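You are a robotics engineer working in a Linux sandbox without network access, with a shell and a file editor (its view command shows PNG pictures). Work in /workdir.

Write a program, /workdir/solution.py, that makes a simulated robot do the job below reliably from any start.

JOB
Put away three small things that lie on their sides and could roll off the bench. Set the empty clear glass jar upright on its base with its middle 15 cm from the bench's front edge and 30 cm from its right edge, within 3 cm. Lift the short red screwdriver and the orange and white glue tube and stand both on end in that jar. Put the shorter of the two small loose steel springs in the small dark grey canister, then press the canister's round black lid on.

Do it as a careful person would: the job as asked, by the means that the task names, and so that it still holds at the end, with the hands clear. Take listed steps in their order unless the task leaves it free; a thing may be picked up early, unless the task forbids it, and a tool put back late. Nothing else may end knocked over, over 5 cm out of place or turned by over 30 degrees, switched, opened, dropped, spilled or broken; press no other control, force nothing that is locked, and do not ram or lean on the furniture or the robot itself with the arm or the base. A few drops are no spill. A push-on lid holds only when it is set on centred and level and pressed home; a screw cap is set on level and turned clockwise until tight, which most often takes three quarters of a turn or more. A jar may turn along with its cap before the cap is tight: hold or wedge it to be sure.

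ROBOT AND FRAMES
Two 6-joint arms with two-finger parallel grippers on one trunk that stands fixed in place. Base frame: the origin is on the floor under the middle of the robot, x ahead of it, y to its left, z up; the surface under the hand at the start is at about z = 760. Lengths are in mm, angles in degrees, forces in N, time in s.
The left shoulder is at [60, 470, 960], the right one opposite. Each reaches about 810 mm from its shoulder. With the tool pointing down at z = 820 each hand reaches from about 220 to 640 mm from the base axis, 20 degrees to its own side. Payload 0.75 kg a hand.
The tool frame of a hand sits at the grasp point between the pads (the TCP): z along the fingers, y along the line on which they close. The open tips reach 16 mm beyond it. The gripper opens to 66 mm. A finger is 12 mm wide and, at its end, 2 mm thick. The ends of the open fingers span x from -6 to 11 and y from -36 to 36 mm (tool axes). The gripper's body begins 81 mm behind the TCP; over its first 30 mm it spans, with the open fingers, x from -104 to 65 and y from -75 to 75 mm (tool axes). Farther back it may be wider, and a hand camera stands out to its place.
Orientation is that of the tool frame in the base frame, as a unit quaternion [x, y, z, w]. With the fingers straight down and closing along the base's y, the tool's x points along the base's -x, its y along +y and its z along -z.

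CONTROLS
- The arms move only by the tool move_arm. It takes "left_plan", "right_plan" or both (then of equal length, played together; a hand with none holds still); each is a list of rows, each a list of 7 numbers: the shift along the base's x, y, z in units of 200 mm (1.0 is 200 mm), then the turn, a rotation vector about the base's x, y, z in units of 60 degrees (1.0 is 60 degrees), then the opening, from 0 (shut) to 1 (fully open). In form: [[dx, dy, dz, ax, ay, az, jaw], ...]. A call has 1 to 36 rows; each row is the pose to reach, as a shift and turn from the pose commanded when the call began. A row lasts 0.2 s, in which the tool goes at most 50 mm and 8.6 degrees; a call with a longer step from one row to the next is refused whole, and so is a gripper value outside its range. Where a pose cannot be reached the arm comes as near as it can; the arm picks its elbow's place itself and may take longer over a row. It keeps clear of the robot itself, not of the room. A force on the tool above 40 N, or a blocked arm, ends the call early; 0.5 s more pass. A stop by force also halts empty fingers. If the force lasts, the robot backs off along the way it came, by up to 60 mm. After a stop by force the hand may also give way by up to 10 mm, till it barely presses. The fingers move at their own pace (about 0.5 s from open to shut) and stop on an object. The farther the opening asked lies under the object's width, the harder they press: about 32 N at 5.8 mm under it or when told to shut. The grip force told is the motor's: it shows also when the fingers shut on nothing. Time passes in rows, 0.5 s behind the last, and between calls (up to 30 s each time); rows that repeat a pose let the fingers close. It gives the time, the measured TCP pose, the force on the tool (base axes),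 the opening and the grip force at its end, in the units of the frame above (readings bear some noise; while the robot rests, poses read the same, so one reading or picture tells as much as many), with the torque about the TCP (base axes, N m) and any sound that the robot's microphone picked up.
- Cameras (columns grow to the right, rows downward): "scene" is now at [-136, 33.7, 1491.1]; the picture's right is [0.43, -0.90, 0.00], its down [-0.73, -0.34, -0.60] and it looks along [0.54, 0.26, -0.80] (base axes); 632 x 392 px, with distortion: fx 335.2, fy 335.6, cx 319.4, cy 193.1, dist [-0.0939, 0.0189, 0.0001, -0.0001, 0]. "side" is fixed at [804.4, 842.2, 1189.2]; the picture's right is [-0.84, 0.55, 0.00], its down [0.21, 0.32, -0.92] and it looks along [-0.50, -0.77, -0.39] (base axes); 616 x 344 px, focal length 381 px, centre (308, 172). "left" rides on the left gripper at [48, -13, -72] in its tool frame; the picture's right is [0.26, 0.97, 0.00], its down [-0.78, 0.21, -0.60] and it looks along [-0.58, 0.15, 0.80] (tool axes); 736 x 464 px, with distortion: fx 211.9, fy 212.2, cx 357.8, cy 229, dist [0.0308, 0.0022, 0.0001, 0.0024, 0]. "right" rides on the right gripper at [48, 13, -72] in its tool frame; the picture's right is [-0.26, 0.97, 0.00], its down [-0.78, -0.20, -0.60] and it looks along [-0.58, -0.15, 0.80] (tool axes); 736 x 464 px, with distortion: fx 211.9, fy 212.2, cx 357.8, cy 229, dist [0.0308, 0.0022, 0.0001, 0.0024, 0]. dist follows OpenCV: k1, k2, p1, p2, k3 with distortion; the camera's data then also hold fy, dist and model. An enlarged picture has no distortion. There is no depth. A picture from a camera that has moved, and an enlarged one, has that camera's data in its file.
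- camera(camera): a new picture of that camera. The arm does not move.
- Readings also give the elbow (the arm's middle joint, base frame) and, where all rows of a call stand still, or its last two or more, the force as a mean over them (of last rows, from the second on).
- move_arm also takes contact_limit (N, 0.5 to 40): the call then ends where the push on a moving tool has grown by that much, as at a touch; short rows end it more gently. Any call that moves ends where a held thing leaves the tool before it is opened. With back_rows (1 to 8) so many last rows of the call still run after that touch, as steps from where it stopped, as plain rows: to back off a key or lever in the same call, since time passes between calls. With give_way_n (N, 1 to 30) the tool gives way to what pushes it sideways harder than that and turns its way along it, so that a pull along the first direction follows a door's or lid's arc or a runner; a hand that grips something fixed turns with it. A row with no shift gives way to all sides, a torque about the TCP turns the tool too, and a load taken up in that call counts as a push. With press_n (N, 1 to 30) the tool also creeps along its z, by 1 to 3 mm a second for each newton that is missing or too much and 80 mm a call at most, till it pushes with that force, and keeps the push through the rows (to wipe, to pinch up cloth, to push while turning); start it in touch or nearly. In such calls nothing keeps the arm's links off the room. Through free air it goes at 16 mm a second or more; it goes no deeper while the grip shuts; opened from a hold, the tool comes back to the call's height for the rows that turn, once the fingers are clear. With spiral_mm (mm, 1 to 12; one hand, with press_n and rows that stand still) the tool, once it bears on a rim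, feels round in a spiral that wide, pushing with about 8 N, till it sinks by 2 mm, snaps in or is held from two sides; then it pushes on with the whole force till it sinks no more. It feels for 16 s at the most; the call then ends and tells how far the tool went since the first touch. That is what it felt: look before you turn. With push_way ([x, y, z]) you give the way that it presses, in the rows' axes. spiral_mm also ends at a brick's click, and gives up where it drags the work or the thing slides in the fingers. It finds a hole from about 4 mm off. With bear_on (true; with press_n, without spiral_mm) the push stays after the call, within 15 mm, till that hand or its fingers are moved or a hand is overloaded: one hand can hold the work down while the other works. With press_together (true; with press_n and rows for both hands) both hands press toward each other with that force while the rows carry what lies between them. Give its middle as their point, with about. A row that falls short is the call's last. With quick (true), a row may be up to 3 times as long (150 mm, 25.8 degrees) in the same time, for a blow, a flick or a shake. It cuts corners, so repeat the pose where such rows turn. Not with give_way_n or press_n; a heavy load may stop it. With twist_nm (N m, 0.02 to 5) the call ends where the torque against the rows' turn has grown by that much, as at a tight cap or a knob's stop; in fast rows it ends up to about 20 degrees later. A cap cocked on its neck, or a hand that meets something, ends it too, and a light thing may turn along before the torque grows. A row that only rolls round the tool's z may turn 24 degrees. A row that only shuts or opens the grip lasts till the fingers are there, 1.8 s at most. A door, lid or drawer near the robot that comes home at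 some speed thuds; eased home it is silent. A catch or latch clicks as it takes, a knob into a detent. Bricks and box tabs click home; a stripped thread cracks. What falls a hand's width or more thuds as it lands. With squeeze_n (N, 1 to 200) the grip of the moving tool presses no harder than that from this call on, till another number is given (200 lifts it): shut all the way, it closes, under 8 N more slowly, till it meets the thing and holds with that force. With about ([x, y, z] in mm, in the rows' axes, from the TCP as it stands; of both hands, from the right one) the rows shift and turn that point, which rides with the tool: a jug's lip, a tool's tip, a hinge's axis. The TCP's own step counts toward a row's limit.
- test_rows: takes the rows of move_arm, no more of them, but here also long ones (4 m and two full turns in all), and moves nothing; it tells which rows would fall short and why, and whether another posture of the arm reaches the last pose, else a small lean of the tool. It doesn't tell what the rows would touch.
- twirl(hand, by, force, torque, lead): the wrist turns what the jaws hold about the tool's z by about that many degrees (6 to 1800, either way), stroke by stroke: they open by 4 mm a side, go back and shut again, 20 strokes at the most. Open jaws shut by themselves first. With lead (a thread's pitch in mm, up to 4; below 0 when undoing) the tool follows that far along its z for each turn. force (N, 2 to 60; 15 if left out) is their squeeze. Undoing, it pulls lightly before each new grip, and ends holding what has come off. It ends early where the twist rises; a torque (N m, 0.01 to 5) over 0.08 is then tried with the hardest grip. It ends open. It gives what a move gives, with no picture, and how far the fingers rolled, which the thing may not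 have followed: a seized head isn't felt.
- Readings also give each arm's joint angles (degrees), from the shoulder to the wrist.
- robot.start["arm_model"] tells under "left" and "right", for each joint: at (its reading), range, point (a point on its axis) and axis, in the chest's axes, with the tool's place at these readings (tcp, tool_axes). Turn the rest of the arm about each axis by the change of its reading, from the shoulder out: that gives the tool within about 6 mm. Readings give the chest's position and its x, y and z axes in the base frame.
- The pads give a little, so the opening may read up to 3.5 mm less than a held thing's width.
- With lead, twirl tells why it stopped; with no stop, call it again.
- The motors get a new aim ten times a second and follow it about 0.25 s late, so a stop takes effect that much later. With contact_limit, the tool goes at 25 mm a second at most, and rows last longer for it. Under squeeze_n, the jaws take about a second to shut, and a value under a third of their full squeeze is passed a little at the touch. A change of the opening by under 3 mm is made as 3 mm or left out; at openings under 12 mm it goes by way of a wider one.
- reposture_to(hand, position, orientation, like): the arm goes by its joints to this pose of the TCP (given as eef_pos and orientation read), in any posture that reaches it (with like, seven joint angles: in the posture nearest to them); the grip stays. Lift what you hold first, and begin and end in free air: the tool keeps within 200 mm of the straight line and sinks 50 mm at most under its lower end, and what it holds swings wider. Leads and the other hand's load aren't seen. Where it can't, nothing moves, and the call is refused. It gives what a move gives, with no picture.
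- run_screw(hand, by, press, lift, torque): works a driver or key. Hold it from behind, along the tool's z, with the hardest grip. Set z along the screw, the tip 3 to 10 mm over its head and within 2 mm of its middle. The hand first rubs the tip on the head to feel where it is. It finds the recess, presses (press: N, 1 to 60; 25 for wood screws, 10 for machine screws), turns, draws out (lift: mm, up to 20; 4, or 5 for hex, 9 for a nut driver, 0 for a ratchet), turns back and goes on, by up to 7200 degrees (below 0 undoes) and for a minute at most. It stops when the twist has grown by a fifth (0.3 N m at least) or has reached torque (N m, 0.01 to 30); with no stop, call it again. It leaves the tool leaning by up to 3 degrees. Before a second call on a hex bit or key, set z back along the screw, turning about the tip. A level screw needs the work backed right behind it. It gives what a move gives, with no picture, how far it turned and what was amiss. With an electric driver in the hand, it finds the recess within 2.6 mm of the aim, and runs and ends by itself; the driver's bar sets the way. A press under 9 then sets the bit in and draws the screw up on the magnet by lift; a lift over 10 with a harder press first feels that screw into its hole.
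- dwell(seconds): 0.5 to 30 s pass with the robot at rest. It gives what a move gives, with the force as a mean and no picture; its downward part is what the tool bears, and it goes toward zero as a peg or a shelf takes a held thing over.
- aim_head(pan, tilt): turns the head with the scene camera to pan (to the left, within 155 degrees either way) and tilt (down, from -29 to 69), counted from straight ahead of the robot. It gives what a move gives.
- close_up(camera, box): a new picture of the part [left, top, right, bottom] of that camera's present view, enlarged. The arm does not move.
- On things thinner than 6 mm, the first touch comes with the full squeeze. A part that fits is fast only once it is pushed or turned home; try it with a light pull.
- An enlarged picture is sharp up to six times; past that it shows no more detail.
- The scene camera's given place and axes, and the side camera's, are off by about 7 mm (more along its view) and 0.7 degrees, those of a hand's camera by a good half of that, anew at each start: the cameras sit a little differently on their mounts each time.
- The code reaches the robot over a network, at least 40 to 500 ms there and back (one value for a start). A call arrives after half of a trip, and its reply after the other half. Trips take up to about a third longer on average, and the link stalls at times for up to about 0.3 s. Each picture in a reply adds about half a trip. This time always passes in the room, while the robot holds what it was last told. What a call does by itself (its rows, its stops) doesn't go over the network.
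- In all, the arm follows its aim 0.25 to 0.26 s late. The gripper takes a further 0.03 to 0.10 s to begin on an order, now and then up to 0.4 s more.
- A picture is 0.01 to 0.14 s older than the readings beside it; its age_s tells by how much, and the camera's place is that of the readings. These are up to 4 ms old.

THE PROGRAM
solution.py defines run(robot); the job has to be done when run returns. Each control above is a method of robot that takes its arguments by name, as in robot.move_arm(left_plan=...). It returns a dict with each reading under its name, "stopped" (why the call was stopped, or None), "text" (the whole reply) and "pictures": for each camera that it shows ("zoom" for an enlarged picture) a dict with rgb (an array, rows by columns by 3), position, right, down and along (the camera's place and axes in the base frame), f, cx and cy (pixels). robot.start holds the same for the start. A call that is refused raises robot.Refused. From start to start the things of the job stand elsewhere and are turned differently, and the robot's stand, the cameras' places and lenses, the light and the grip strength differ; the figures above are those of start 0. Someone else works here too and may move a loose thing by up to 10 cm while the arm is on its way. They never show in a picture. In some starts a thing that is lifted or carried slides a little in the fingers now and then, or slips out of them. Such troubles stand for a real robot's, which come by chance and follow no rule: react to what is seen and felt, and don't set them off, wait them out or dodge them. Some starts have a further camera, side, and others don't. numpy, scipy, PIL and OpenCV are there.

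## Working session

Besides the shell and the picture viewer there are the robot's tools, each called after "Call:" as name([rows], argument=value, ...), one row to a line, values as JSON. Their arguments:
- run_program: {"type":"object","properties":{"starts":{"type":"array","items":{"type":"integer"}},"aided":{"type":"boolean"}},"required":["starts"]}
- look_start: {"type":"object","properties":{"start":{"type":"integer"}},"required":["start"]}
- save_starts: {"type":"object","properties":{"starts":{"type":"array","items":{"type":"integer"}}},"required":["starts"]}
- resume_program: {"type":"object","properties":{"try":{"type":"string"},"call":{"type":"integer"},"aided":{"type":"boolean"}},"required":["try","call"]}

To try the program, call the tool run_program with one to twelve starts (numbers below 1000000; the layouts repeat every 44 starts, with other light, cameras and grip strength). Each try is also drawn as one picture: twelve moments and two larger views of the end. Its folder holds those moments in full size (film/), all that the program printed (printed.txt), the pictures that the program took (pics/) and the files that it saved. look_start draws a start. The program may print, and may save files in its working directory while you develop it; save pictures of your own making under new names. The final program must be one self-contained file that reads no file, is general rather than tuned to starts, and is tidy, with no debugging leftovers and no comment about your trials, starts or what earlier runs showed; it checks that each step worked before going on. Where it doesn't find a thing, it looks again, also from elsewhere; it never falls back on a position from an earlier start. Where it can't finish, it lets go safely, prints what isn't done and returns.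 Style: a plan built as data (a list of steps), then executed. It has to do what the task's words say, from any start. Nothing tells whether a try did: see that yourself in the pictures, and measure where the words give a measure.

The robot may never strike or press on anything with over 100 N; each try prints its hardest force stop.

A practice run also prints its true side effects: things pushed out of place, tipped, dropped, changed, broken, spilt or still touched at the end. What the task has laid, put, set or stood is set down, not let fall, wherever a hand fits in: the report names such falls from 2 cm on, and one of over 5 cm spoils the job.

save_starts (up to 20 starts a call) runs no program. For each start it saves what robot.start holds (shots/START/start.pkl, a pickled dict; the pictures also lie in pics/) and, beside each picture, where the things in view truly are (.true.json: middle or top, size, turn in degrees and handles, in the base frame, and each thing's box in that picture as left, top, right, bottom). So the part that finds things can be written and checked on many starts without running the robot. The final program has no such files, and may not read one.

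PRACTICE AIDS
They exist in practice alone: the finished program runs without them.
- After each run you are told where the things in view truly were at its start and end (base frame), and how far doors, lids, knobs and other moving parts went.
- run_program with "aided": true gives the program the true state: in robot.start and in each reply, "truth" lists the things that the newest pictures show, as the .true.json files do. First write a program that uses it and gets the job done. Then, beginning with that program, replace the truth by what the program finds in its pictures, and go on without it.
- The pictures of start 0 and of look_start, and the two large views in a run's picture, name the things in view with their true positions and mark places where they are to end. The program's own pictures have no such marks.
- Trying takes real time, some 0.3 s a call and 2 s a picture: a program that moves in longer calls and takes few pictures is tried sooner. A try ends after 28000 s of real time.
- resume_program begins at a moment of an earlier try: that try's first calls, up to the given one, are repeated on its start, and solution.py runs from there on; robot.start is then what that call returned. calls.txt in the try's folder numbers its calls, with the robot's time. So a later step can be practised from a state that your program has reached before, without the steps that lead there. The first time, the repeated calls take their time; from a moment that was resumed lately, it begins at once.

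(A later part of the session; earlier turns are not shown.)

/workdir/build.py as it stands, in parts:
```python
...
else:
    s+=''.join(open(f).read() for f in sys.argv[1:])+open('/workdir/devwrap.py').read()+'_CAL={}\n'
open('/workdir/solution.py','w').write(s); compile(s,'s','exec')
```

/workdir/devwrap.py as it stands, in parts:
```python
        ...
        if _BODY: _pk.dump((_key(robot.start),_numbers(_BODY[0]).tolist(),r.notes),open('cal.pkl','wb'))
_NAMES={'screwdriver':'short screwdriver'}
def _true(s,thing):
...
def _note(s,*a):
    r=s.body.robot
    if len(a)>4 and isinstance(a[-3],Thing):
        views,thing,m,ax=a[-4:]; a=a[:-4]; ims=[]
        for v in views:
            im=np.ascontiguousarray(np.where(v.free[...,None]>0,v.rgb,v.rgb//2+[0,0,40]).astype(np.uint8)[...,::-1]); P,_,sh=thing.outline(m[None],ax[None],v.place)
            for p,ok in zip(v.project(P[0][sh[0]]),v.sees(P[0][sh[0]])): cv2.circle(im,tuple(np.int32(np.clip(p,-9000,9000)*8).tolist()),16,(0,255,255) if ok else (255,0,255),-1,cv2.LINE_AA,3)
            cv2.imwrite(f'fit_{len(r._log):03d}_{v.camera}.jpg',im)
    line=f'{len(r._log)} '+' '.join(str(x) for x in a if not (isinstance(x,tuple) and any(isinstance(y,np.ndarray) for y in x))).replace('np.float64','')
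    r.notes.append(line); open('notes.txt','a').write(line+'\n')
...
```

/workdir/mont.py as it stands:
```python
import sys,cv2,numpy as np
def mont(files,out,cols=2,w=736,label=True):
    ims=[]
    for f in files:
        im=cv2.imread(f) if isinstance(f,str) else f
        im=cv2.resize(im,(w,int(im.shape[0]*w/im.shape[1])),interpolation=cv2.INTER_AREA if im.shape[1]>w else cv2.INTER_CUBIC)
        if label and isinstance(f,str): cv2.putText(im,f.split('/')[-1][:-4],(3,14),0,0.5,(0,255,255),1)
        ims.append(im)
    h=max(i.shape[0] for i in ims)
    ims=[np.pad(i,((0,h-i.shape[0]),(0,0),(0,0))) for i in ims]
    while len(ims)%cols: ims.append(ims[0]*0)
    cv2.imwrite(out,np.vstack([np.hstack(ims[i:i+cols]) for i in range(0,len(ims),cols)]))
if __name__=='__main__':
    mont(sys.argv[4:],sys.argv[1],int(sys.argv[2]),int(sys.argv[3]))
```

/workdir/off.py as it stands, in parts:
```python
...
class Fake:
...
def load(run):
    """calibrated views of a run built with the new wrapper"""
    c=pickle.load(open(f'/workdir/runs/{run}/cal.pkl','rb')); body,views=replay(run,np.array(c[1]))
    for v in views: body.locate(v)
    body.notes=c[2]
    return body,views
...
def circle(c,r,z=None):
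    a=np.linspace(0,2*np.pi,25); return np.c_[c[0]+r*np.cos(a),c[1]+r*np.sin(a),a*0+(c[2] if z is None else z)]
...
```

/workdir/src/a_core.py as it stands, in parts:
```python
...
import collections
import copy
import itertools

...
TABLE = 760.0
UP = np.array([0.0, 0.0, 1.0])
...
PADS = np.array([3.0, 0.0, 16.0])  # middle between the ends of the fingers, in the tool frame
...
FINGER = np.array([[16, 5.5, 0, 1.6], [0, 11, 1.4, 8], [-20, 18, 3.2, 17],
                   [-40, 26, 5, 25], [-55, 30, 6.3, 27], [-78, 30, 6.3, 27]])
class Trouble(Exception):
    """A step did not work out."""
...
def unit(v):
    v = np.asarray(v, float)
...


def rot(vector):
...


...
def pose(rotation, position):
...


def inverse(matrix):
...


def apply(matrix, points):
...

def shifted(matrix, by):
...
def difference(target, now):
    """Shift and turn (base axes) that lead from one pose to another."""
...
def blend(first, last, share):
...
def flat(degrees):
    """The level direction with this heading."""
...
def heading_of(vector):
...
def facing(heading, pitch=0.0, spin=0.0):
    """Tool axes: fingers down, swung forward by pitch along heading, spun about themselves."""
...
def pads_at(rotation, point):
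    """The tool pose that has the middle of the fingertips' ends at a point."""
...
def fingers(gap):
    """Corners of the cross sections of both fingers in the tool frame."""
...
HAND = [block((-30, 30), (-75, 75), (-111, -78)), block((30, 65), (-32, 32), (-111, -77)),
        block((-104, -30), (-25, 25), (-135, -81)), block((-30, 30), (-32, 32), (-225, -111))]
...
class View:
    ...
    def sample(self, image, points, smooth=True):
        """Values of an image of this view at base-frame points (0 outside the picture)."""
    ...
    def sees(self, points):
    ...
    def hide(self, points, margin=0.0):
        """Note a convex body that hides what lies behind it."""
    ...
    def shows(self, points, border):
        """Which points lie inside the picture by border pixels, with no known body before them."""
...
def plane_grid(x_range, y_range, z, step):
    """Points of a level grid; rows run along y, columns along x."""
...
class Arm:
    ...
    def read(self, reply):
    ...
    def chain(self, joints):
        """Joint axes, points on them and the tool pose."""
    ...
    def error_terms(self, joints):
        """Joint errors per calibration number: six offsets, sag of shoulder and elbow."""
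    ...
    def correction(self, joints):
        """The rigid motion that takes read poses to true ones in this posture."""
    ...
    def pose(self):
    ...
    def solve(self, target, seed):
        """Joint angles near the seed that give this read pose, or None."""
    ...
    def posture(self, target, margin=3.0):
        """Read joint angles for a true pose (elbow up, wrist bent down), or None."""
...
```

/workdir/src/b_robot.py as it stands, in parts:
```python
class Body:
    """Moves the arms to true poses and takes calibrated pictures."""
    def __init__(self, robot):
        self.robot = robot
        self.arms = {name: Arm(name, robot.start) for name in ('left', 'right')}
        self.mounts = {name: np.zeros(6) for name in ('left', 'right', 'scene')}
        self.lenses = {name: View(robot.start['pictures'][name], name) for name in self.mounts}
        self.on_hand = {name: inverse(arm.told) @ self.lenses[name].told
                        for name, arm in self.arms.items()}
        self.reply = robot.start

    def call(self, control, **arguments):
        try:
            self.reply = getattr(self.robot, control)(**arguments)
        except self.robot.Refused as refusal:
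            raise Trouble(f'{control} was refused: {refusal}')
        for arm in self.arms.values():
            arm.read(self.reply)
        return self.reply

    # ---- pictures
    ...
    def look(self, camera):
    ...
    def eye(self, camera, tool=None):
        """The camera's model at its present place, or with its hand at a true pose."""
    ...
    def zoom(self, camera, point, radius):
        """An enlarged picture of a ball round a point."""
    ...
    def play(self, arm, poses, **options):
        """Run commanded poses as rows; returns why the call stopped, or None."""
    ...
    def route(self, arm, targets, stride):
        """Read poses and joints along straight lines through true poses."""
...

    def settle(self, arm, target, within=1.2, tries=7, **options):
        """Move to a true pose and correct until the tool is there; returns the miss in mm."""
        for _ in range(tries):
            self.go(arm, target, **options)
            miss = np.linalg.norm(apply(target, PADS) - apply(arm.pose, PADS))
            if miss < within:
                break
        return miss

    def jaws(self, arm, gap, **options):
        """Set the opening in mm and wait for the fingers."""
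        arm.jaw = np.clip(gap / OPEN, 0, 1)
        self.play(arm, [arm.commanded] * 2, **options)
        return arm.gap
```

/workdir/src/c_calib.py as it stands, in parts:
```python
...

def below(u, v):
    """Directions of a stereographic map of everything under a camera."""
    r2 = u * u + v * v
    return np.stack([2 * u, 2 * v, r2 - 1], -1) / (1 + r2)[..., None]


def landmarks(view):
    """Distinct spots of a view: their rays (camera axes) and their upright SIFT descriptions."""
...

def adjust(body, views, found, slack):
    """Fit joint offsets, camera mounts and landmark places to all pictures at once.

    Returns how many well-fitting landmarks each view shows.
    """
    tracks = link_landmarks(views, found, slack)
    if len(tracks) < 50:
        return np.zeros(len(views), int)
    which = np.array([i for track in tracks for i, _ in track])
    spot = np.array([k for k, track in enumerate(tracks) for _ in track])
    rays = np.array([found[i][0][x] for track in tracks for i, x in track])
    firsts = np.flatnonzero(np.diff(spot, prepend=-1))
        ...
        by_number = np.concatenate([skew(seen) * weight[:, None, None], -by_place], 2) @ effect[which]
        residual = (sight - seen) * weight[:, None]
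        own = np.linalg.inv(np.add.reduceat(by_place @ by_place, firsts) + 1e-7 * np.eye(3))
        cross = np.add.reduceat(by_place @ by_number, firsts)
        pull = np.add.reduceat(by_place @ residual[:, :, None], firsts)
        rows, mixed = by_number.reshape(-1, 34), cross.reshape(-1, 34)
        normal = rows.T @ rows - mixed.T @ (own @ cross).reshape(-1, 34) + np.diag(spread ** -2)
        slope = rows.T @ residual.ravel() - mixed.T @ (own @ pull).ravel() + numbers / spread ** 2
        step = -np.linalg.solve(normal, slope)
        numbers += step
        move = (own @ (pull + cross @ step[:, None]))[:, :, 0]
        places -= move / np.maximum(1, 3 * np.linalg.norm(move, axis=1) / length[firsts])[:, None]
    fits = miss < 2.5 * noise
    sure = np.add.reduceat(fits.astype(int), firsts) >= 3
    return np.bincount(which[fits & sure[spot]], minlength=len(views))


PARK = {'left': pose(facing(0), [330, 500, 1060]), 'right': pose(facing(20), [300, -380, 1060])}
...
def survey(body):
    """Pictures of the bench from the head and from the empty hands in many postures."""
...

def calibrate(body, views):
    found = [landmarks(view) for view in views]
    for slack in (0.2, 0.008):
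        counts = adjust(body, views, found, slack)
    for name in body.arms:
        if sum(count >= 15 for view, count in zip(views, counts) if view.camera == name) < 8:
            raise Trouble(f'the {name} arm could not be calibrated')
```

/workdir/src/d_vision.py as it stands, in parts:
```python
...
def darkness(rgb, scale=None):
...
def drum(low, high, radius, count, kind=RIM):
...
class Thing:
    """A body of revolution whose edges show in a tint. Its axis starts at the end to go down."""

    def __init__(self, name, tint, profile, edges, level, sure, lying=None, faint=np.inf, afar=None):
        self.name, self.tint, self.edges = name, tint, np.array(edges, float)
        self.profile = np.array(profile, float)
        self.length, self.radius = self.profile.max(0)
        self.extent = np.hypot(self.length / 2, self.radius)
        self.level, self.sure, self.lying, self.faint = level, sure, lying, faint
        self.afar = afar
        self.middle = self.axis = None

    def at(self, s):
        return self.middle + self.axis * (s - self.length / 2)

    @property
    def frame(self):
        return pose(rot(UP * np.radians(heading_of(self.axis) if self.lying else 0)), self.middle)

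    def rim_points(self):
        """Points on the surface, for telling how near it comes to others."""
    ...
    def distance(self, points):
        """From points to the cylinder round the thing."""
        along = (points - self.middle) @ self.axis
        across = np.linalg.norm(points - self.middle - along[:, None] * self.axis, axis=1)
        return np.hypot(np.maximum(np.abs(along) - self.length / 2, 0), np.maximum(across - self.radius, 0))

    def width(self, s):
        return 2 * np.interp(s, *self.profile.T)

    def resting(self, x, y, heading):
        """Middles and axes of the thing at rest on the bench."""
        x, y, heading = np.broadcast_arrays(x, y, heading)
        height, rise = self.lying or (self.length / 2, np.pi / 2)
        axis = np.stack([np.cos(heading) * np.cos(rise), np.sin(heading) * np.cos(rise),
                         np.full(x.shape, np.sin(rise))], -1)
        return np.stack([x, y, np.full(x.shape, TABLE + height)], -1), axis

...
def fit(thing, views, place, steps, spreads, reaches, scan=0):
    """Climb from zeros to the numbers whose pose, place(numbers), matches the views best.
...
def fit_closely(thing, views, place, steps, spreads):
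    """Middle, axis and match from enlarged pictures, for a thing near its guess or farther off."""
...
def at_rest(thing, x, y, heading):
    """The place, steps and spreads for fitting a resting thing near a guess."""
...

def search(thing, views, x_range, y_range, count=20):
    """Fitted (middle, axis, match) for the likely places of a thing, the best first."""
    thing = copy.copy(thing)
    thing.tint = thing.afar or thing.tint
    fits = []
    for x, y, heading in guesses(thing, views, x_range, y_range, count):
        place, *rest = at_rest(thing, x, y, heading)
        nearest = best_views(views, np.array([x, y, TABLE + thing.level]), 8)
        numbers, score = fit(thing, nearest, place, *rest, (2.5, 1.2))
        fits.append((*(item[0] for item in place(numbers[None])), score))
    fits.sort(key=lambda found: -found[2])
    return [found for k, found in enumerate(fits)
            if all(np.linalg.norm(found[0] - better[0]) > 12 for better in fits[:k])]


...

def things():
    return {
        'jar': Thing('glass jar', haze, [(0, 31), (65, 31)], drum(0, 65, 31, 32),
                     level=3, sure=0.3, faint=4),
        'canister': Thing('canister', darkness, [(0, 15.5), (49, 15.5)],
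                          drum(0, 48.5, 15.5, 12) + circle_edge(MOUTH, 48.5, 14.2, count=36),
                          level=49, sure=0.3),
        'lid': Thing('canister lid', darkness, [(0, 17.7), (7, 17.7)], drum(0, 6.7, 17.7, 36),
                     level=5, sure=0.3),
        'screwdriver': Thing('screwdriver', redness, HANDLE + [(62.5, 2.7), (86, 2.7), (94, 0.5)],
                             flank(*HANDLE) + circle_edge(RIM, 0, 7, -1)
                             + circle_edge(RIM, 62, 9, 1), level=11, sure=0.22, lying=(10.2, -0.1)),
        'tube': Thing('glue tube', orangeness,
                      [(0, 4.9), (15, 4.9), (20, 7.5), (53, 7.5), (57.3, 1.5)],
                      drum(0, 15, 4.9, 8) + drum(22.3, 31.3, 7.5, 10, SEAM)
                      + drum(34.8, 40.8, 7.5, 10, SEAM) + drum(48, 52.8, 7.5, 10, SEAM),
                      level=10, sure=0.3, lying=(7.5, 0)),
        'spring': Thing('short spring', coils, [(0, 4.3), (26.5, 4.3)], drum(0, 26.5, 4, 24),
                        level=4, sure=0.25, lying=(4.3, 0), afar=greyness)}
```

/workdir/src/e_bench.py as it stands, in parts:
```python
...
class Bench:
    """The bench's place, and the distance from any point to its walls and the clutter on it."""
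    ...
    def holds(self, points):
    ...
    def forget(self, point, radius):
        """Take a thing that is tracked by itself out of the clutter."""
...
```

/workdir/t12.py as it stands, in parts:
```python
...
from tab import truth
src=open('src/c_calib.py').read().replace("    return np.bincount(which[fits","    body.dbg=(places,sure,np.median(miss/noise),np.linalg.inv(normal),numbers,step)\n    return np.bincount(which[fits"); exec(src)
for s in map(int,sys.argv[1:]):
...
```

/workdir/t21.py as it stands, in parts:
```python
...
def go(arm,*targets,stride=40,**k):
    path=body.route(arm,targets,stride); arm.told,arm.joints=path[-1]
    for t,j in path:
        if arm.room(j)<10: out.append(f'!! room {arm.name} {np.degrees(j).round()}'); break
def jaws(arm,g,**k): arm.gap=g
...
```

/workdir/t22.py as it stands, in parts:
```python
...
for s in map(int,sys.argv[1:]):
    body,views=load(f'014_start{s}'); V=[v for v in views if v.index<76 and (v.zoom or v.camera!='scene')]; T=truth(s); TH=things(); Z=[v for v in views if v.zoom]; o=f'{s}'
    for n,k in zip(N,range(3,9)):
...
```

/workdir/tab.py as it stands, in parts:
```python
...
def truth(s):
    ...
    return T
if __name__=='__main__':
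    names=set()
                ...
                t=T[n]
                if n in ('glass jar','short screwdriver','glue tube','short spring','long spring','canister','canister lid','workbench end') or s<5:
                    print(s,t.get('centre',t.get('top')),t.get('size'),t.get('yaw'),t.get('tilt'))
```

```bash
cd /workdir && export OMP_NUM_THREADS=1 && cat > t26.py <<'E'
from off import *
import matplotlib; matplotlib.use('Agg')
E
python3 t26.py 2>&1 | tail -1; cat > t26.py <<'E'
from off import *
src=open('src/c_calib.py').read().replace("    fits = miss < 2.5 * noise\n","    fits = miss < 2.5 * noise\n    body.dbg=places,np.add.reduceat(fits.astype(int), firsts),own\n")
exec(src)
out={}
for s in (0,7,24,36,4,11):
    body,views=load(f'016_start{s}'); V=[v for v in views if v.index<76 and (v.zoom or v.camera!='scene')]
    found=[landmarks(v) for v in V]; pickle.dump(found,open(f'v/found{s}.pkl','wb')); adjust(body,V,found,0.008)
    P,n,own=body.dbg; B=Bench(V); sd=np.sqrt(own[:,2,2])
    ok=(n>=4)&B.holds(P)&(abs(P[:,2]-760)<12)&(sd<2.0)
    white=np.median([v.sample(v.rgb,P[ok]).min(1)*1.0 for v in V[:2]],0)
    print(s,ok.sum(),'hist -8..8',np.histogram(P[ok,2]-760,np.arange(-8,9))[0])
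    out[s]=P[ok]
    im=np.full((450,350,3),255,np.uint8)
    for p in P[ok]:
        c=cv2.applyColorMap(np.uint8([[np.clip((p[2]-754)/14*255,0,255)]]),cv2.COLORMAP_JET)[0,0]
        cv2.circle(im,(int((p[0]-180)/2),int((700-p[1])/2)),3,c.tolist(),-1)
    out[s]=im
mont(list(out.values()),'v/m.png',6,300)
E
python3 t26.py
```

```text
ModuleNotFoundError: No module named 'matplotlib'
0 94 hist -8..8 [ 2  0  0  2  3  3  6  6  9  6 10  3  4  8  7  4]
7 97 hist -8..8 [ 0  1  0  0  0  0  4  4  2  4  6  4 15 13  8  8]
24 92 hist -8..8 [ 0  0  0  1  3  2  0  1  5  2  5 12 10  7  5  7]
36 84 hist -8..8 [ 0  0  0  1  0  0  1  1  4  1  4  9  9 13  8  9]
4 96 hist -8..8 [ 2  1  2  3  0  2  5  5  7 11  6  4  8  5  3  9]
11 99 hist -8..8 [ 0  0  2  0  3  2  5  3  8 11  9  7  7  5  3  8]
```

View /workdir/v/m.png

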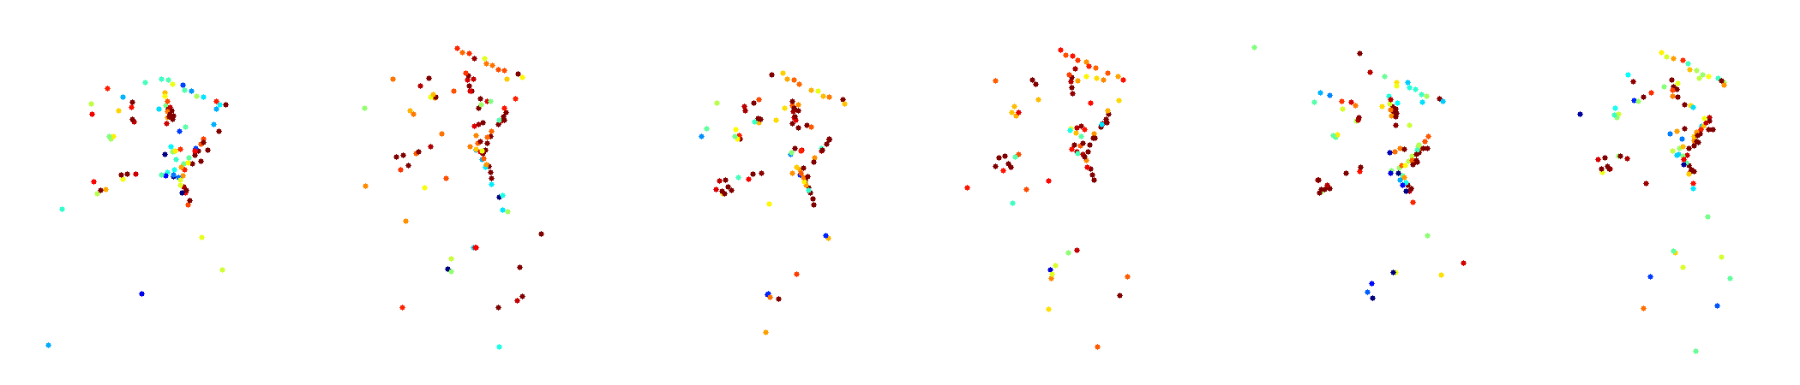

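```bash
cd /workdir && cp -r src v/src_016 && python3 - <<'E'
def sub(p,*pairs):
    s=open(p).read()
    for a,b in pairs:
        assert s.count(a)==1,(p,a,s.count(a))
        s=s.replace(a,b)
    open(p,'w').write(s)
sub('src/c_calib.py',
('''def adjust(body, views, found, slack):
    """Fit joint offsets, camera mounts and landmark places to all pictures at once.

    Returns''','''def adjust(body, views, found, slack, touches=()):
    """Fit joint offsets, camera mounts and landmark places to all pictures at once.

    Touches are (arm, joints, read pose) of shut fingers resting on the bench.
    Returns'''),
('''        step = -np.linalg.solve(normal, slope)
''','''        for arm, joints, told in touches:
            tip = min(apply(arm.correction(joints) @ told, fingers(0)[0]), key=lambda point: point[2])
            axes, points, _ = arm.chain(joints)
            row, at = np.zeros(34), slot[arm.name]
            row[at:at + 8] = np.cross(axes, tip - points)[:, 2] @ arm.error_terms(joints)
            normal += np.outer(row, row) / TOUCH_NOISE ** 2
            slope += row * (tip[2] - TABLE) / TOUCH_NOISE ** 2
        step = -np.linalg.solve(normal, slope)
'''),
('''def below(u, v):''','''TOUCH_NOISE = 0.4


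def below(u, v):'''),
('''def calibrate(body, views):
''','''def calibrate(body, views):
    """Calibrate arms and cameras from pictures alone; returns the pictures' landmarks."""
'''),
('''could not be calibrated')
''','''could not be calibrated')
    return found
'''))
sub('src/b_robot.py',
('''    def jaws(self''','''    def press(self, arm, force, **options):
        """Creep down and push with a force; returns how far the tool sank."""
        before = arm.told
        if not self.play(arm, [arm.commanded] * 15, press_n=force, push_way=[0, 0, -1], **options):
            arm.commanded, arm.doubt = shifted(arm.commanded, UP * (arm.told - before)[2, 3]), 1.0
        return before[2, 3] - arm.told[2, 3]

    def jaws(self'''),
('''    def settle(self, arm, target, within=1.2, tries=7, **options):
        """Move to a true pose and correct until the tool is there; returns the miss in mm."""
        for _ in range(tries):
            self.go(arm, target, **options)
            miss = np.linalg.norm(apply(target, PADS) - apply(arm.pose, PADS))
            if miss < within:
                break
        return miss

''',''),
('''        self.reply = robot.start
''','''        self.reply, self.sounds = robot.start, ''
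'''),
('''            arm.read(self.reply)
''','''            arm.read(self.reply)
        self.sounds += str(self.reply.get('heard', ''))
'''))
sub('src/d_vision.py',
('''    """A body of revolution whose edges show in a tint. Its axis starts at the end to go down."""

    def __init__(self, name, tint, profile, edges, level, sure, lying=None, faint=np.inf, afar=None):
''','''    """A body of revolution whose edges show in a tint. Its axis starts at the end to go down.

    level: the height at which it is sought from above. sure: the least match that confirms it.
    lying: height of its middle and rise of its axis, if it rests on its side. faint: the contrast
    beyond which an edge is not its own. afar: its tint from far off. twin: a look-alike.
    """

    def __init__(self, name, tint, profile, edges, level, sure,
                 lying=None, faint=np.inf, afar=None, twin=None):
'''),
('''        self.afar = afar
        self.middle = self.axis = None
''','''        self.afar, self.twin = afar, twin
        self.middle = self.axis = self.vessel = None
        self.known, self.base, self.misses = False, TABLE, 0
'''),
('''        """From points to the cylinder round the thing."""
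''','''        """Roughly from points to the thing's surface."""
'''),
('''        return np.hypot(np.maximum(np.abs(along) - self.length / 2, 0), np.maximum(across - self.radius, 0))
''','''        return np.hypot(np.maximum(np.abs(along) - self.length / 2, 0),
                        np.maximum(across - self.width(along + self.length / 2) / 2, 0))
'''),
('''    def resting(self''','''    def grip_width(self, s):
        """The width between pads whose middles are at s."""
        return self.width(s + np.linspace(-6, 6, 5)).max()

    def resting(self'''),
("np.full(x.shape, TABLE + height)","np.full(x.shape, self.base + height)"),
('''def search(thing''','''def fit_resting(thing, views, middle, axis):
    return fit_closely(thing, views, *at_rest(thing, *middle[:2], np.radians(heading_of(axis))))


def fit_on_end(thing, views, floor, foot):
    """Middle, axis and match of a thing that stands near foot or leans on a vessel's floor."""
    def leaning(start, turn):
        def place(numbers):
            axes = Rotation.from_rotvec(np.c_[numbers[:, 2:], np.zeros(len(numbers))] + turn).apply(UP)
            lift = thing.radius * np.linalg.norm(axes[:, :2], axis=1)
            feet = start + np.c_[numbers[:, :2], lift]
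            return feet + axes * thing.length / 2, axes
        return place

    steps, spreads = np.r_[1, 1, [2.5 / thing.length] * 2], np.array([15, 15, 0.4, 0.4])
    places = [leaning(np.r_[foot[:2], floor[2]], np.zeros(3))]
    places += [leaning(floor - 14 * flat(heading), 0.6 * flat(heading + 90)) for heading in range(0, 360, 45)]
    rough = [fit(thing, views, place, steps, spreads, (4.0, 2.0))[1] for place in places]
    return max((fit_closely(thing, views, places[k], steps, spreads) for k in {0, np.argmax(rough)}),
               key=lambda found: found[2])


def glint(view, canister):
    """How strongly bright metal shows deep inside the dark canister."""
    grid = plane_grid((-13, 13), (-13, 13), 0, 0.2)
    points = canister.at(canister.length) + grid
    lower = points + (points - view.place) * 18 / (view.place[2] - points[..., 2:])
    deep = ((np.linalg.norm(grid, axis=-1) < 12) & view.sees(points)
            & (np.linalg.norm((lower - canister.middle)[..., :2], axis=-1) < 13))
    image = view.sample(darkness(view.rgb), points)
    ripple = cv2.GaussianBlur(image, None, 8) - cv2.GaussianBlur(image, None, 1.5)
    return np.percentile(ripple[deep], 98) if deep.sum() > 2000 else 0.0


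def search(thing'''),
('''def things():
    return {''','''def spring_of(name, length, twin=None):
    return Thing(name, coils, [(0, 4.3), (length, 4.3)], drum(0, length, 4, 24),
                 level=4, sure=0.23, lying=(4.3, 0), afar=greyness, twin=twin)


def things():
    return {'''),
("[(0, 17.7), (7, 17.7)], drum(0, 6.7, 17.7, 36),","[(0, 17.7), (7, 17.7)], drum(0, 6.7, 17.3, 36),"),
('''Thing('short spring', coils, [(0, 4.3), (26.5, 4.3)], drum(0, 26.5, 4, 24),
                        level=4, sure=0.25, lying=(4.3, 0), afar=greyness)}''',"spring_of('short spring', 26.5, spring_of('long spring', 42))}"))
E
cat > src/f_hands.py <<'E'


# ---------------------------------------------------------------- moving among things

class Unreachable(Trouble):
    """No pose for a step is within reach and clear of obstacles."""


def raised(tool, height):
    return shifted(tool, UP * max(height - tool[2, 3], 0))


def backed(tool, by):
    return shifted(tool, -by * tool[:3, 2])


def angle_between(one, other):
    return np.degrees(np.linalg.norm(difference(one, other)[1]))


def lowest(tool, points):
    return apply(tool, points.reshape(-1, 3))[:, 2].min()


class Load:
    """A held thing: its middle and axis in the tool frame."""

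    def __init__(self, thing, tool):
        self.thing = thing
        self.middle, self.axis = apply(inverse(tool), thing.middle), thing.axis @ tool[:3, :3]

    def follow(self, tool):
        self.thing.middle, self.thing.axis = apply(tool, self.middle), tool[:3, :3] @ self.axis

    def points(self):
        local = copy.copy(self.thing)
        local.middle, local.axis = self.middle, self.axis
        return local.rim_points()

    @property
    def held_at(self):
        """How far from the thing's lower end the fingertips are."""
        return (PADS - self.middle) @ self.axis + self.thing.length / 2

    def upright(self, heading, foot, tilt=0.0):
        """The tool pose that has the thing upright, or tilted, with its lower end at a point."""
        rotation = facing(heading, tilt + np.degrees(np.arctan2(-self.axis[0], -self.axis[2])))
        return pose(rotation, foot - rotation @ (self.middle - self.axis * self.thing.length / 2))


class Hands:
    """Moves the hands clear of obstacles and keeps track of the things."""

    def __init__(self, robot):
        self.body = Body(robot)
        self.arms = list(self.body.arms.values())
        self.things = things()
        self.bench = self.views = None

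    def other(self, arm):
        return next(one for one in self.arms if one is not arm)

    def holder(self, thing):
        return next((arm for arm in self.arms if arm.load and arm.load.thing is thing), None)

    def free_arms(self):
        return [arm for arm in self.arms if not arm.load]

    def heading(self, arm, point):
        return heading_of(point - arm.points[0])

    def clearance(self, points):
        """From each point to the clutter and to the things that rest on the bench."""
        return np.min([self.bench.distance(points)] + [
            thing.distance(points) for thing in self.things.values()
            if thing.known and not self.holder(thing)], 0)

    def distance(self, points):
        return min(self.clearance(points).min(), points[:, 2].min() - TABLE)

    def bare_spots(self, radius):
        """(cost, point) for places on the front part of the bench with that much room round them."""
        places = np.array(list(itertools.product(range(80, 260, 25), range(70, 400, 25))))
        points = np.array([self.bench.at(back, left, 2) for back, left in places])
        return [(max(70 - room, 0) / 4 + max(130 - back, 0) / 10, point - 2 * UP)
                for (back, _), point, room in zip(places, points, self.clearance(points)) if room > radius]

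    def room(self, arm, tool, joints):
        """The room round the hand and the forearm; the fingers need less of it, their ends none."""
        roots = fingers(24).reshape(-1, 3)
        elbow, _, wrist = arm.chain(joints)[1][2:5]
        return min(self.distance(apply(tool, np.concatenate(HAND))),
                   self.distance(apply(tool, roots[roots[:, 2] < -30])) + 8,
                   self.bench.distance(np.linspace(wrist, elbow, 10)).min() - 30)

    def strain(self, arm, tool):
        """How bad a pose is: 0 if it is well within reach and clear of obstacles."""
        joints = arm.posture(tool)
        if joints is None:
            return np.inf
        return (max(32 - arm.room(joints), 0) ** 2 / 10
                + max(20 - self.room(arm, tool, joints), 0) ** 2 / 5)

    def easiest(self, options, what, limit=90):
        """Of options (cost, [(arm, pose), ...], choice), the choice with least cost and strain."""
        best, least = None, limit
        for cost, poses, choice in sorted(options, key=lambda option: option[0]):
            for arm, tool in poses:
                cost += self.strain(arm, tool) if cost < least else 0
            if cost < least:
                best, least = choice, cost
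                seen = poses  #dev
        self.note(what, 'cost', round(least, 1), best is not None and [(a.name, self.angles(t), round(a.room(a.posture(t))), round(self.room(a, t, a.posture(t)))) for a, t in seen])  #dev
        if best is None:
            raise Unreachable(f'no hand can {what}')
        return best

    # ---- moving

    def check_load(self, arm):
        if arm.load:
            thing = arm.load.thing
            arm.load.follow(arm.pose)
            if arm.gap < 1.5:
                self.note('LOST', thing.name, arm.gap, arm.pose[:3, 3], self.true(thing))  #dev
                arm.load, thing.known = None, False
                raise Trouble(f'the {thing.name} slipped out of the fingers')

    def move(self, arm, *targets, **options):
        """Move through free air."""
        stopped = self.body.go(arm, *targets, **options)
        if stopped:
            self.note('STOPPED', stopped)  #dev
            self.body.call('dwell', seconds=1.5)
        self.check_load(arm)
        if stopped:
            raise Trouble(f'the {arm.name} hand was {stopped}')

    def settle(self, arm, target, within=1.0):
        """Move to a pose and correct until the fingertips are there."""
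        bias = arm.bias.copy()
        for count in range(6):
            self.move(arm, target, stride=20)
            miss = np.linalg.norm(apply(target, PADS) - apply(arm.pose, PADS))
            if miss < within + 0.15 * count:
                break
            if miss > 5 and count > 1:
                arm.bias = bias
                raise Trouble(f'something is in the way of the {arm.name} hand')
        self.note('  settle', count + 1, round(miss, 1))  #dev

    def travel(self, arm, target):
        """Go to a pose over whatever stands in the way."""
        hanging = np.r_[fingers(arm.gap)[:, 0], arm.load.points() if arm.load else [PADS]]
        ways = []
        for height in (0, 880, 930, 990, 1060):
            way = [raised(arm.pose, height), raised(target, height), target]
            try:
                path = self.body.route(arm, way, 15)
            except Trouble:
                continue
            tools = [(arm.correction(joints) @ told, joints) for told, joints in path]
            rooms = [min(self.room(arm, tool, joints), self.distance(apply(tool, hanging)))
                     for tool, joints in tools]
            shortfall = min(30, rooms[0], rooms[-1]) - min(rooms)
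            ways.append((max(shortfall, 3), height, way, min(rooms)))
            if shortfall <= 3:
                break
        if not ways or min(ways)[3] < 2:
            raise Unreachable(f'the {arm.name} hand has no free way')
        way = min(ways)[2]
        self.move(arm, *[tool for tool, last in zip(way, [arm.pose] + way)
                         if np.abs(tool - last).max() > 0.01] or [target])

    def park(self, arm):
        if np.linalg.norm(arm.pose[:3, 3] - PARK[arm.name][:3, 3]) > 60:
            self.travel(arm, PARK[arm.name])

    def bring(self, arm, target):
        """Send the other hand out of the way and go to a pose."""
        self.park(self.other(arm))
        self.travel(arm, target)

    def rise(self, arm, height, stride=15):
        """Go straight up by a height, or by as much of it as the arm reaches."""
        for share in (1, 0.75, 0.5, 0.25):
            target = shifted(arm.pose, UP * height * share)
            if arm.posture(target) is not None:
                return self.move(arm, target, stride=stride)

    def touch_down(self, arm, tool, beyond):
        """Lower the hand a little beyond a pose; returns how far over that pose it came to rest."""
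        self.body.go(arm, shifted(tool, -UP * beyond), stride=5, free=False)
        self.check_load(arm)
        self.note('down', difference(arm.pose, tool)[0], arm.force, self.body.reply['stopped'] or '')  #dev
        return arm.pose[2, 3] - tool[2, 3]

    # ---- looking

    def pictures(self, thing, cameras, radius=None):
        """Enlarged pictures of a thing; whatever else a hand holds may hide it."""
        views = [self.body.zoom(camera, thing.middle, radius or thing.extent + 12) for camera in cameras]
        for view, arm in itertools.product(views, self.arms):
            if arm.load and arm.load.thing is not thing:
                view.hide(arm.load.thing.rim_points(), 2.0)
        return views

    def refit(self, thing, arm, doubt=1.0):
        """Update a resting thing's place from a hand's picture; False if it is not there."""
        views = self.pictures(thing, [arm.name])
        middle, axis, score = fit_resting(thing, views, thing.middle, thing.axis)
        self.note('refit', thing.name, round(score, 2), 'by', middle - thing.middle, 'vs truth', self.off(thing, middle, axis), views, thing, middle, axis)  #dev
        thing.known = score >= thing.sure * doubt
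        if thing.known and thing.twin:
            twin = max(fit_resting(thing.twin, views, middle + axis * by, axis)[2] for by in (-8, 8))
            self.note('  twin', round(twin, 2))  #dev
            thing.known = score > twin
        if thing.known:
            thing.middle, thing.axis = middle, axis
        return thing.known

    def sight(self, arm, thing, tool):
        """The cost of looking at a thing from a pose: it should show whole and from straight above."""
        view = self.body.eye(arm.name, tool)
        for points in [*fingers(arm.gap), *([arm.load.points()] if arm.load else [])]:
            view.hide(apply(tool, points), 3.0)
        hidden = 1 - view.shows(thing.rim_points(), 12).mean()
        return 60 * hidden + 10 * np.linalg.norm(unit(view.place - thing.middle)[:2])

    def look_from_above(self, thing, height=130):
        """Bring a free hand's camera over the place where a thing is thought to be."""
        options = []
        for arm, pitch, turn, ahead, higher in itertools.product(
                self.free_arms(), (-15, 0, 20, 40), (0, -45, 45), (40, 0, -50), (0, 50)):
            heading = self.heading(arm, thing.middle) + turn
            tool = pads_at(facing(heading, pitch),
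                           np.r_[thing.middle[:2], TABLE + height + higher] + ahead * flat(heading))
            away = np.linalg.norm(tool[:3, 3] - arm.pose[:3, 3])
            options.append((self.sight(arm, thing, tool) + abs(turn) / 30 + higher / 20 + away / 200,
                            [(arm, tool)], (arm, tool)))
        arm, tool = self.easiest(options, f'look at the {thing.name}')
        self.bring(arm, tool)
        return arm

    def spot(self, thing, views, near=None):
        """Find a thing on the bench, or near a point; doubtful places are looked at from close by."""
        low, high = self.bench.at(0, 0), self.bench.at(Bench.DEPTH, Bench.WIDTH)
        if near is not None:
            low, high = np.maximum(low, near - 170), np.minimum(high, near + 170)
        thing.known, thing.base, before = False, TABLE, thing.middle
        found = [place for place in search(thing, views, *np.c_[low, high][:2])
                 if self.bench.holds(place[0])]
        self.note('spot', thing.name, [(m[:2].round().tolist(), round(float(s), 2)) for m, _, s in found[:3]], self.true(thing))  #dev
        scores = [score for _, _, score in found] + [0, 0]
        plain = not thing.afar and scores[0] > max(0.4, scores[1] + 0.1)
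        for thing.middle, thing.axis, score in found[:8 if thing.afar else 3]:
            with contextlib.suppress(Unreachable):
                if plain or score > 0.2 and self.refit(thing, self.look_from_above(thing), 1.3):
                    thing.known = True
                    return True
        thing.middle = before
        return False

    def glance(self, thing):
        """Pictures of the bench round the place where a thing last was."""
        point = np.r_[thing.middle[:2], TABLE]
        views = []
        for x, y in ((0, 0), (-90, 0), (0, 90), (70, 0), (0, -90), (-110, -80), (-110, 80)):
            options = [(pitch / 10 + 30 * bool(arm.load) + np.linalg.norm(point - arm.pose[:3, 3]) / 100,
                        [(arm, tool)], (arm, tool))
                       for arm, pitch in itertools.product(self.arms, (0, 20, 40))
                       for tool in [pads_at(facing(self.heading(arm, point), pitch), point + [x, y, 200])]]
            with contextlib.suppress(Unreachable):
                arm, tool = self.easiest(options, 'look round', 70)
                self.bring(arm, tool)
                views.append(self.body.look(arm.name))
                if arm.load:
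                    views[-1].hide(arm.load.thing.rim_points(), 2.0)
        return views + [self.body.zoom('scene', point, 170)]

    def locate(self, thing):
        """Find a thing whose place is not known: round where it last was, then on the whole bench."""
        if thing.known:
            return
        if thing.middle is None:
            self.spot(thing, self.views)
        else:
            self.spot(thing, self.glance(thing), thing.middle)
        if not thing.known:
            for arm in self.arms:
                self.park(arm)
            self.views = survey(self.body)
            if not self.spot(thing, self.views):
                raise Trouble(f'the {thing.name} was not found')

    def home_in(self, thing, choose, heights):
        """Approach a resting thing along the fingers and look at it anew at each height.

        choose() gives the arm and its pose at the thing; the last estimate of both is returned.
        """
        over = lambda tool, height: backed(tool, -height / tool[2, 2])
        for _ in range(4):
            self.locate(thing)
            arm, tool = choose()
            relative, start = inverse(thing.frame) @ tool, thing.middle
            self.bring(arm, over(tool, heights[0]))
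            for height in heights:
                if height != heights[0]:
                    self.settle(arm, over(thing.frame @ relative, height), 2.0)
                if not self.refit(thing, arm) or np.linalg.norm(thing.middle - start) > 12:
                    self.move(arm, over(tool, heights[0]))
                    break
            else:
                return arm, thing.frame @ relative
        raise Trouble(f'the {thing.name} did not stay in sight')

    def bring_over(self, arm, vessel, choose):
        """Bring the load over a vessel, look at both and return the pose that choose() then gives."""
        self.locate(vessel)
        tool = choose()
        for _ in range(5):
            ahead, height = -unit(tool[:3, 0] * [1, 1, 0]), self.headroom(arm, vessel, tool) + 15
            places = [shifted(tool, UP * height + ahead * by) for by in range(-90, 61, 10)]
            self.bring(arm, self.easiest([(self.sight(arm, vessel, place), [(arm, place)], place)
                                          for place in places], f'look at the {vessel.name}', 200))
            self.inspect(arm, arm.name, 'scene')
            there = self.refit(vessel, arm)
            self.locate(vessel)
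            last, tool = tool, choose()
            if there and np.linalg.norm(difference(tool, last)[0]) < 14 and angle_between(tool, last) < 16:
                return tool
        raise Trouble(f'the {vessel.name} did not stay in sight')

    def contents(self, vessel):
        return [thing for thing in self.things.values() if thing.vessel is vessel]

    def headroom(self, arm, vessel, tool):
        """How far over a pose the load is just clear of a vessel and what stands in it."""
        top = max(thing.at(thing.length)[2] for thing in [vessel] + self.contents(vessel))
        return top + 8 - lowest(tool, arm.load.points())

    # ---- holding

    def grip(self, arm, thing, width, force, centred=True):
        """Close the fingers on a thing that is this wide between them."""
        for _ in range(3):
            gap = self.body.jaws(arm, 0, squeeze_n=force)
            if not self.body.reply['stopped']:
                break
        self.note('grip', thing.name, 'gap', gap, 'of', round(width, 1), self.body.reply[arm.name + '_finger_force'], 'force', arm.force)  #dev
        if not max(width - 4.5, width / 4, 1.8) < gap < width + 3:
            self.body.jaws(arm, width + 8)
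            raise Trouble(f'the fingers did not close on the {thing.name}')
        arm.load, thing.vessel, thing.base = Load(thing, arm.pose), None, TABLE
        if centred:
            arm.load.middle[1], arm.load.axis = 0, unit(arm.load.axis * [1, 0, 1])

    def release(self, arm, by):
        arm.load = None
        self.body.jaws(arm, arm.gap + by)

    def inspect(self, arm, *cameras):
        """Find out from enlarged pictures how a held thing lies in the fingers."""
        load, tool, thing = arm.load, arm.pose, arm.load.thing
        views = self.pictures(thing, cameras)
        pivot = load.middle + load.axis * (load.axis @ (PADS - load.middle))
        ways = np.array([load.axis, np.cross([0, 1, 0], load.axis), [0, 1, 0]])

        def place(numbers):
            turns = Rotation.from_rotvec(numbers[:, 3:] * [0, 1, 0])
            middles = pivot + turns.apply(load.middle - pivot + numbers[:, :3] @ ways)
            return apply(tool, middles), turns.apply(load.axis) @ tool[:3, :3].T

        steps, spreads = np.array([1, 0.7, 0.5, 2.5 / thing.length]), np.array([2.5, 1.5, 1.5, 0.07])
        middle, axis, score = fit_closely(thing, views, place, steps, spreads)
        self.note('inspect', thing.name, round(score, 2), ways @ ((middle - thing.middle) @ tool[:3, :3]), round(np.degrees(np.cross(thing.axis, axis) @ tool[:3, 1]), 1), 'gap', arm.gap, 'vs truth', self.off(thing, middle, axis), views, thing, middle, axis)  #dev
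        if score >= 0.6 * thing.sure:
            thing.middle, thing.axis = middle, axis
            arm.load = Load(thing, tool)
E
cat > src/g_job.py <<'E'


# ---------------------------------------------------------------- the job

JAR_PLACE = (150, 300)  # from the bench's front edge and right edge
FLOOR = 4  # of the jar and of the canister, over the bench
LID_SEAT = 45.3  # height of the closed lid's lower edge over the bench

# How a lying thing goes into a vessel.
Errand = collections.namedtuple('Errand', [
    'thing', 'vessel',
    'picks',    # places along its axis at which it is picked up, to be tried in turn
    'hold',     # the place along its axis at which the second hand takes it
    'force',    # of the grip
    'aside',    # how far from the vessel's middle it is stood
    'depth',    # how far the fingers may go into the vessel
    'opening',  # by how much they open there
    'stiff'])   # the cost of each degree by which the hand leans there


class Job(Hands):
    """The steps of the job, and the tests of whether each is done."""
    reviewed = False

    # ---- bench

    def bench_known(self):
        return self.bench is not None

    def look_over_bench(self):
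        for arm in reversed(self.arms):
            self.body.go(arm, PARK[arm.name])
        self.body.call('aim_head', pan=15, tilt=50)
        self.views = survey(self.body)
        found = calibrate(self.body, self.views)
        self.map_bench()
        touches = [self.feel_bench(arm) for arm in self.arms]
        adjust(self.body, self.views, found, 0.008, [touch for touch in touches if touch])
        self.map_bench()

    def map_bench(self):
        self.bench = Bench(self.views)
        for name in ('jar', 'canister', 'lid', 'screwdriver', 'tube'):
            thing = self.things[name]
            if self.spot(thing, self.views) and not thing.lying:
                self.bench.forget(thing.middle, thing.radius + 18)

    def feel_bench(self, arm):
        """Rest the shut fingers lightly on a bare part of the bench; returns the readings there."""
        options = [(cost + pitch / 5, [(arm, tool)], tool)
                   for (cost, spot), pitch in itertools.product(self.bare_spots(40), (0, 15))
                   for tool in [pads_at(facing(self.heading(arm, spot), pitch), spot)]]
        tool = self.easiest(options, 'touch the bench')
        self.body.jaws(arm, 0)
        self.bring(arm, shifted(tool, UP * 60))
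        self.move(arm, shifted(tool, UP * 9), stride=20)
        self.body.press(arm, 3)
        touch, miss = (arm, arm.joints, arm.told), lowest(arm.pose, fingers(0)) - TABLE
        self.note('touch', arm.name, round(miss, 1), arm.force)  #dev
        self.rise(arm, 70)
        return touch if abs(miss) < 8 else None

    # ---- jar

    def jar_placed(self):
        jar = self.things['jar']
        return (jar.known and not self.holder(jar)
                and np.linalg.norm((jar.middle - self.bench.at(*JAR_PLACE))[:2]) < 20)

    def jar_goal(self):
        """The jar's place, edged away from a canister that stands close by."""
        goal, canister = self.bench.at(*JAR_PLACE, self.things['jar'].length / 2), self.things['canister']
        if canister.known:
            away = (goal - canister.middle) * [1, 1, 0]
            goal = goal + unit(away) * np.clip(90 - np.linalg.norm(away), 0, 10)
        return goal

    def pinch_wall(self, arm, middle, turn, pitch, side):
        """The pose that has one finger inside the jar and one outside."""
        jar, depth, heading = self.things['jar'], 15, self.heading(arm, middle) + turn
        rotation = facing(heading, pitch)
        ahead = flat(heading) * depth / 2 * np.tan(np.radians(pitch))
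        return pads_at(rotation, middle + side * (jar.radius - 1.5) * rotation[:, 1] + ahead
                       + UP * (jar.length / 2 - depth))

    def place_jar(self):
        jar, goal, turns, at_goal = self.things['jar'], self.jar_goal(), (0, -25, 25), None

        def choose():
            nonlocal at_goal
            options = []
            for arm, pitch, side, first, last in itertools.product(
                    self.free_arms(), range(0, 41, 5), (-1, 1), turns, turns):
                start = self.pinch_wall(arm, jar.middle, first, pitch, side)
                end = self.pinch_wall(arm, goal, last, pitch, side)
                options.append((pitch / 5 + abs(first) / 10 + abs(last) / 10 + self.crowding(jar, start, 20),
                                [(arm, start), (arm, end)], (arm, start, end)))
            arm, start, at_goal = self.easiest(options, 'carry the jar')
            self.body.jaws(arm, 20)
            return arm, start

        self.locate(jar)
        if self.jar_placed():
            return
        arm, tool = self.home_in(jar, choose, (75,))
        self.settle(arm, shifted(tool, UP * 28), 2)
        self.settle(arm, tool, 2)
        self.grip(arm, jar, 4, 200, centred=False)
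        self.carry_low(arm, at_goal)
        self.touch_down(arm, at_goal, 1.5)
        self.release(arm, 14)
        self.rise(arm, 30)
        self.move(arm, backed(arm.pose, 60))
        self.refit(jar, arm)
        for thing in self.contents(jar):
            self.look_into(jar, thing, arm)

    def carry_low(self, arm, target):
        """Carry the jar just over the bench, round or if need be over other things."""
        start, rim = arm.pose, arm.load.points()
        aside = unit(np.cross(UP, target[:3, 3] - start[:3, 3]))
        for thing in self.contents(arm.load.thing):
            thing.known = False
        options = []
        for lift, bend in itertools.product((18, 70), (0, -30, 30, -60, 60, -100, 100)):
            way = [start, shifted(blend(start, target, 0.5), aside * bend), target]
            way = [shifted(tool, UP * lift) for tool in way]
            room = min(self.clearance(apply(blend(a, b, share), rim)).min()
                       for a, b in zip(way, way[1:]) for share in np.linspace(0, 1, 12))
            options.append((lift / 5 + abs(bend) / 20 + max(16 - room, 0) ** 2 / 4,
                            [(arm, tool) for tool in way], way))
        way = self.easiest(options, 'find a way for the jar')
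        self.move(arm, way[0], stride=10)
        self.move(arm, *way[1:], stride=20)
        self.settle(arm, shifted(target, UP * 8), 3)

    # ---- picking up and putting down

    def grasps(self, arm, thing, s):
        """Options for taking a lying thing from above, its lower end towards the hand's camera."""
        heading, point = heading_of(thing.axis), thing.at(s)
        ends = fingers(thing.grip_width(s) + 7)[:, :4].reshape(-1, 3) - PADS
        for pitch, roll in itertools.product(range(-35, 36, 5), range(-21, 22, 7)):
            rotation = rot(flat(heading) * np.radians(roll)) @ facing(heading, pitch)
            depth = min((point[2] + (ends @ rotation[2]).min() - TABLE - 0.5) / -rotation[2, 2], 6.0)
            if depth > 1.2:
                tool = pads_at(rotation, point + rotation[:, 2] * depth)
                yield ((pitch - 10) ** 2 / 80 + roll ** 2 / 30 + 3 * max(3.5 - depth, 0) ** 2,
                       [(arm, tool)], (arm, tool))

    def pick_lying(self, arms, thing, errand):
        """Pick a thing up with whichever of these hands finds it easiest; returns that one."""
        s = errand.picks[thing.misses % len(errand.picks)]
        width = thing.grip_width(s)

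        def choose():
            options = [option for arm in arms for option in self.grasps(arm, thing, s)]
            arm, tool = self.easiest(options, f'take the {thing.name}')
            self.body.jaws(arm, 50)
            return arm, tool

        arm, tool = self.home_in(thing, choose, (80, 35))
        self.body.jaws(arm, width + 7)
        self.settle(arm, shifted(tool, UP * (width + 2)), 0.9)
        self.take_from_bench(arm, thing, tool, width, errand.force)
        return arm

    def take_from_bench(self, arm, thing, tool, width, force):
        """Go down to a pose, to a touch if the fingers end near the bench, grip and lift."""
        grazing = lowest(tool, fingers(arm.gap)) < TABLE + 2
        thing.misses += 1
        short = self.touch_down(arm, tool, 2.0 if grazing else 0.0)
        if short > 3.5:
            raise Trouble(f'the fingers did not get down beside the {thing.name}')
        self.grip(arm, thing, width, force)
        thing.misses -= 1
        self.rise(arm, 70)

    def lay_down(self, arm, taker=None):
        """Set the load down as flat as can be on a bare spot, within easy reach of a taker if given."""
        load, thing, options = arm.load, arm.load.thing, []
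        rise = thing.lying[1] if thing.lying else np.pi / 2
        level = np.degrees(rise + np.arctan2(load.axis[2], -load.axis[0]))
        pitches = {level, *np.clip(level, [-40, -20], [40, 20])} if not taker else [level]
        points = np.r_[load.points(), fingers(arm.gap + 5)[:, :4].reshape(-1, 3)]
        for (cost, spot), turn, roll, pitch in itertools.product(
                self.bare_spots(thing.extent + 12), (0, -30, 30, -60, 60),
                (0, -10, 10, -20, 20) if thing.lying else [0], pitches):
            heading = self.heading(taker or arm, spot) + turn
            rotation = rot(flat(heading) * np.radians(roll)) @ facing(heading, pitch)
            tool = pose(rotation, spot - rotation @ load.middle)
            tool = shifted(tool, UP * (TABLE - lowest(tool, points)))
            drop = lowest(tool, load.points()) - TABLE
            poses = [(arm, tool)] + ([(taker, pads_at(facing(heading, 10), spot))] if taker else [])
            options.append((cost + abs(turn) / 15 + abs(roll) / 4 + abs(pitch - level) / 2 + 4 * drop, poses, tool))
        tool = self.easiest(options, f'set the {thing.name} down', 150)
        self.bring(arm, shifted(tool, UP * 70))
        self.settle(arm, shifted(tool, UP * 10), 2)
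        self.touch_down(arm, tool, 0.5)
        self.release(arm, 6)
        self.body.call('dwell', seconds=1.5)
        self.rise(arm, 70, stride=12)
        thing.middle, thing.axis = thing.resting(*thing.middle[:2], np.radians(heading_of(thing.axis)))

    # ---- screwdriver, tube and spring

    def stowed(self, errand):
        return self.things[errand.thing].vessel is self.things[errand.vessel]

    def stow(self, errand):
        """One hand picks the thing up; the other takes its upper end and lowers it into its vessel."""
        thing, vessel = self.things[errand.thing], self.things[errand.vessel]
        if not self.holder(thing):
            self.locate(thing)
        self.locate(vessel)
        arm = self.holder(thing)
        if not arm or arm.load.held_at < (errand.hold + max(errand.picks)) / 2:
            taker, lean = self.choose_taker(thing, vessel, errand)
            giver = self.other(taker)
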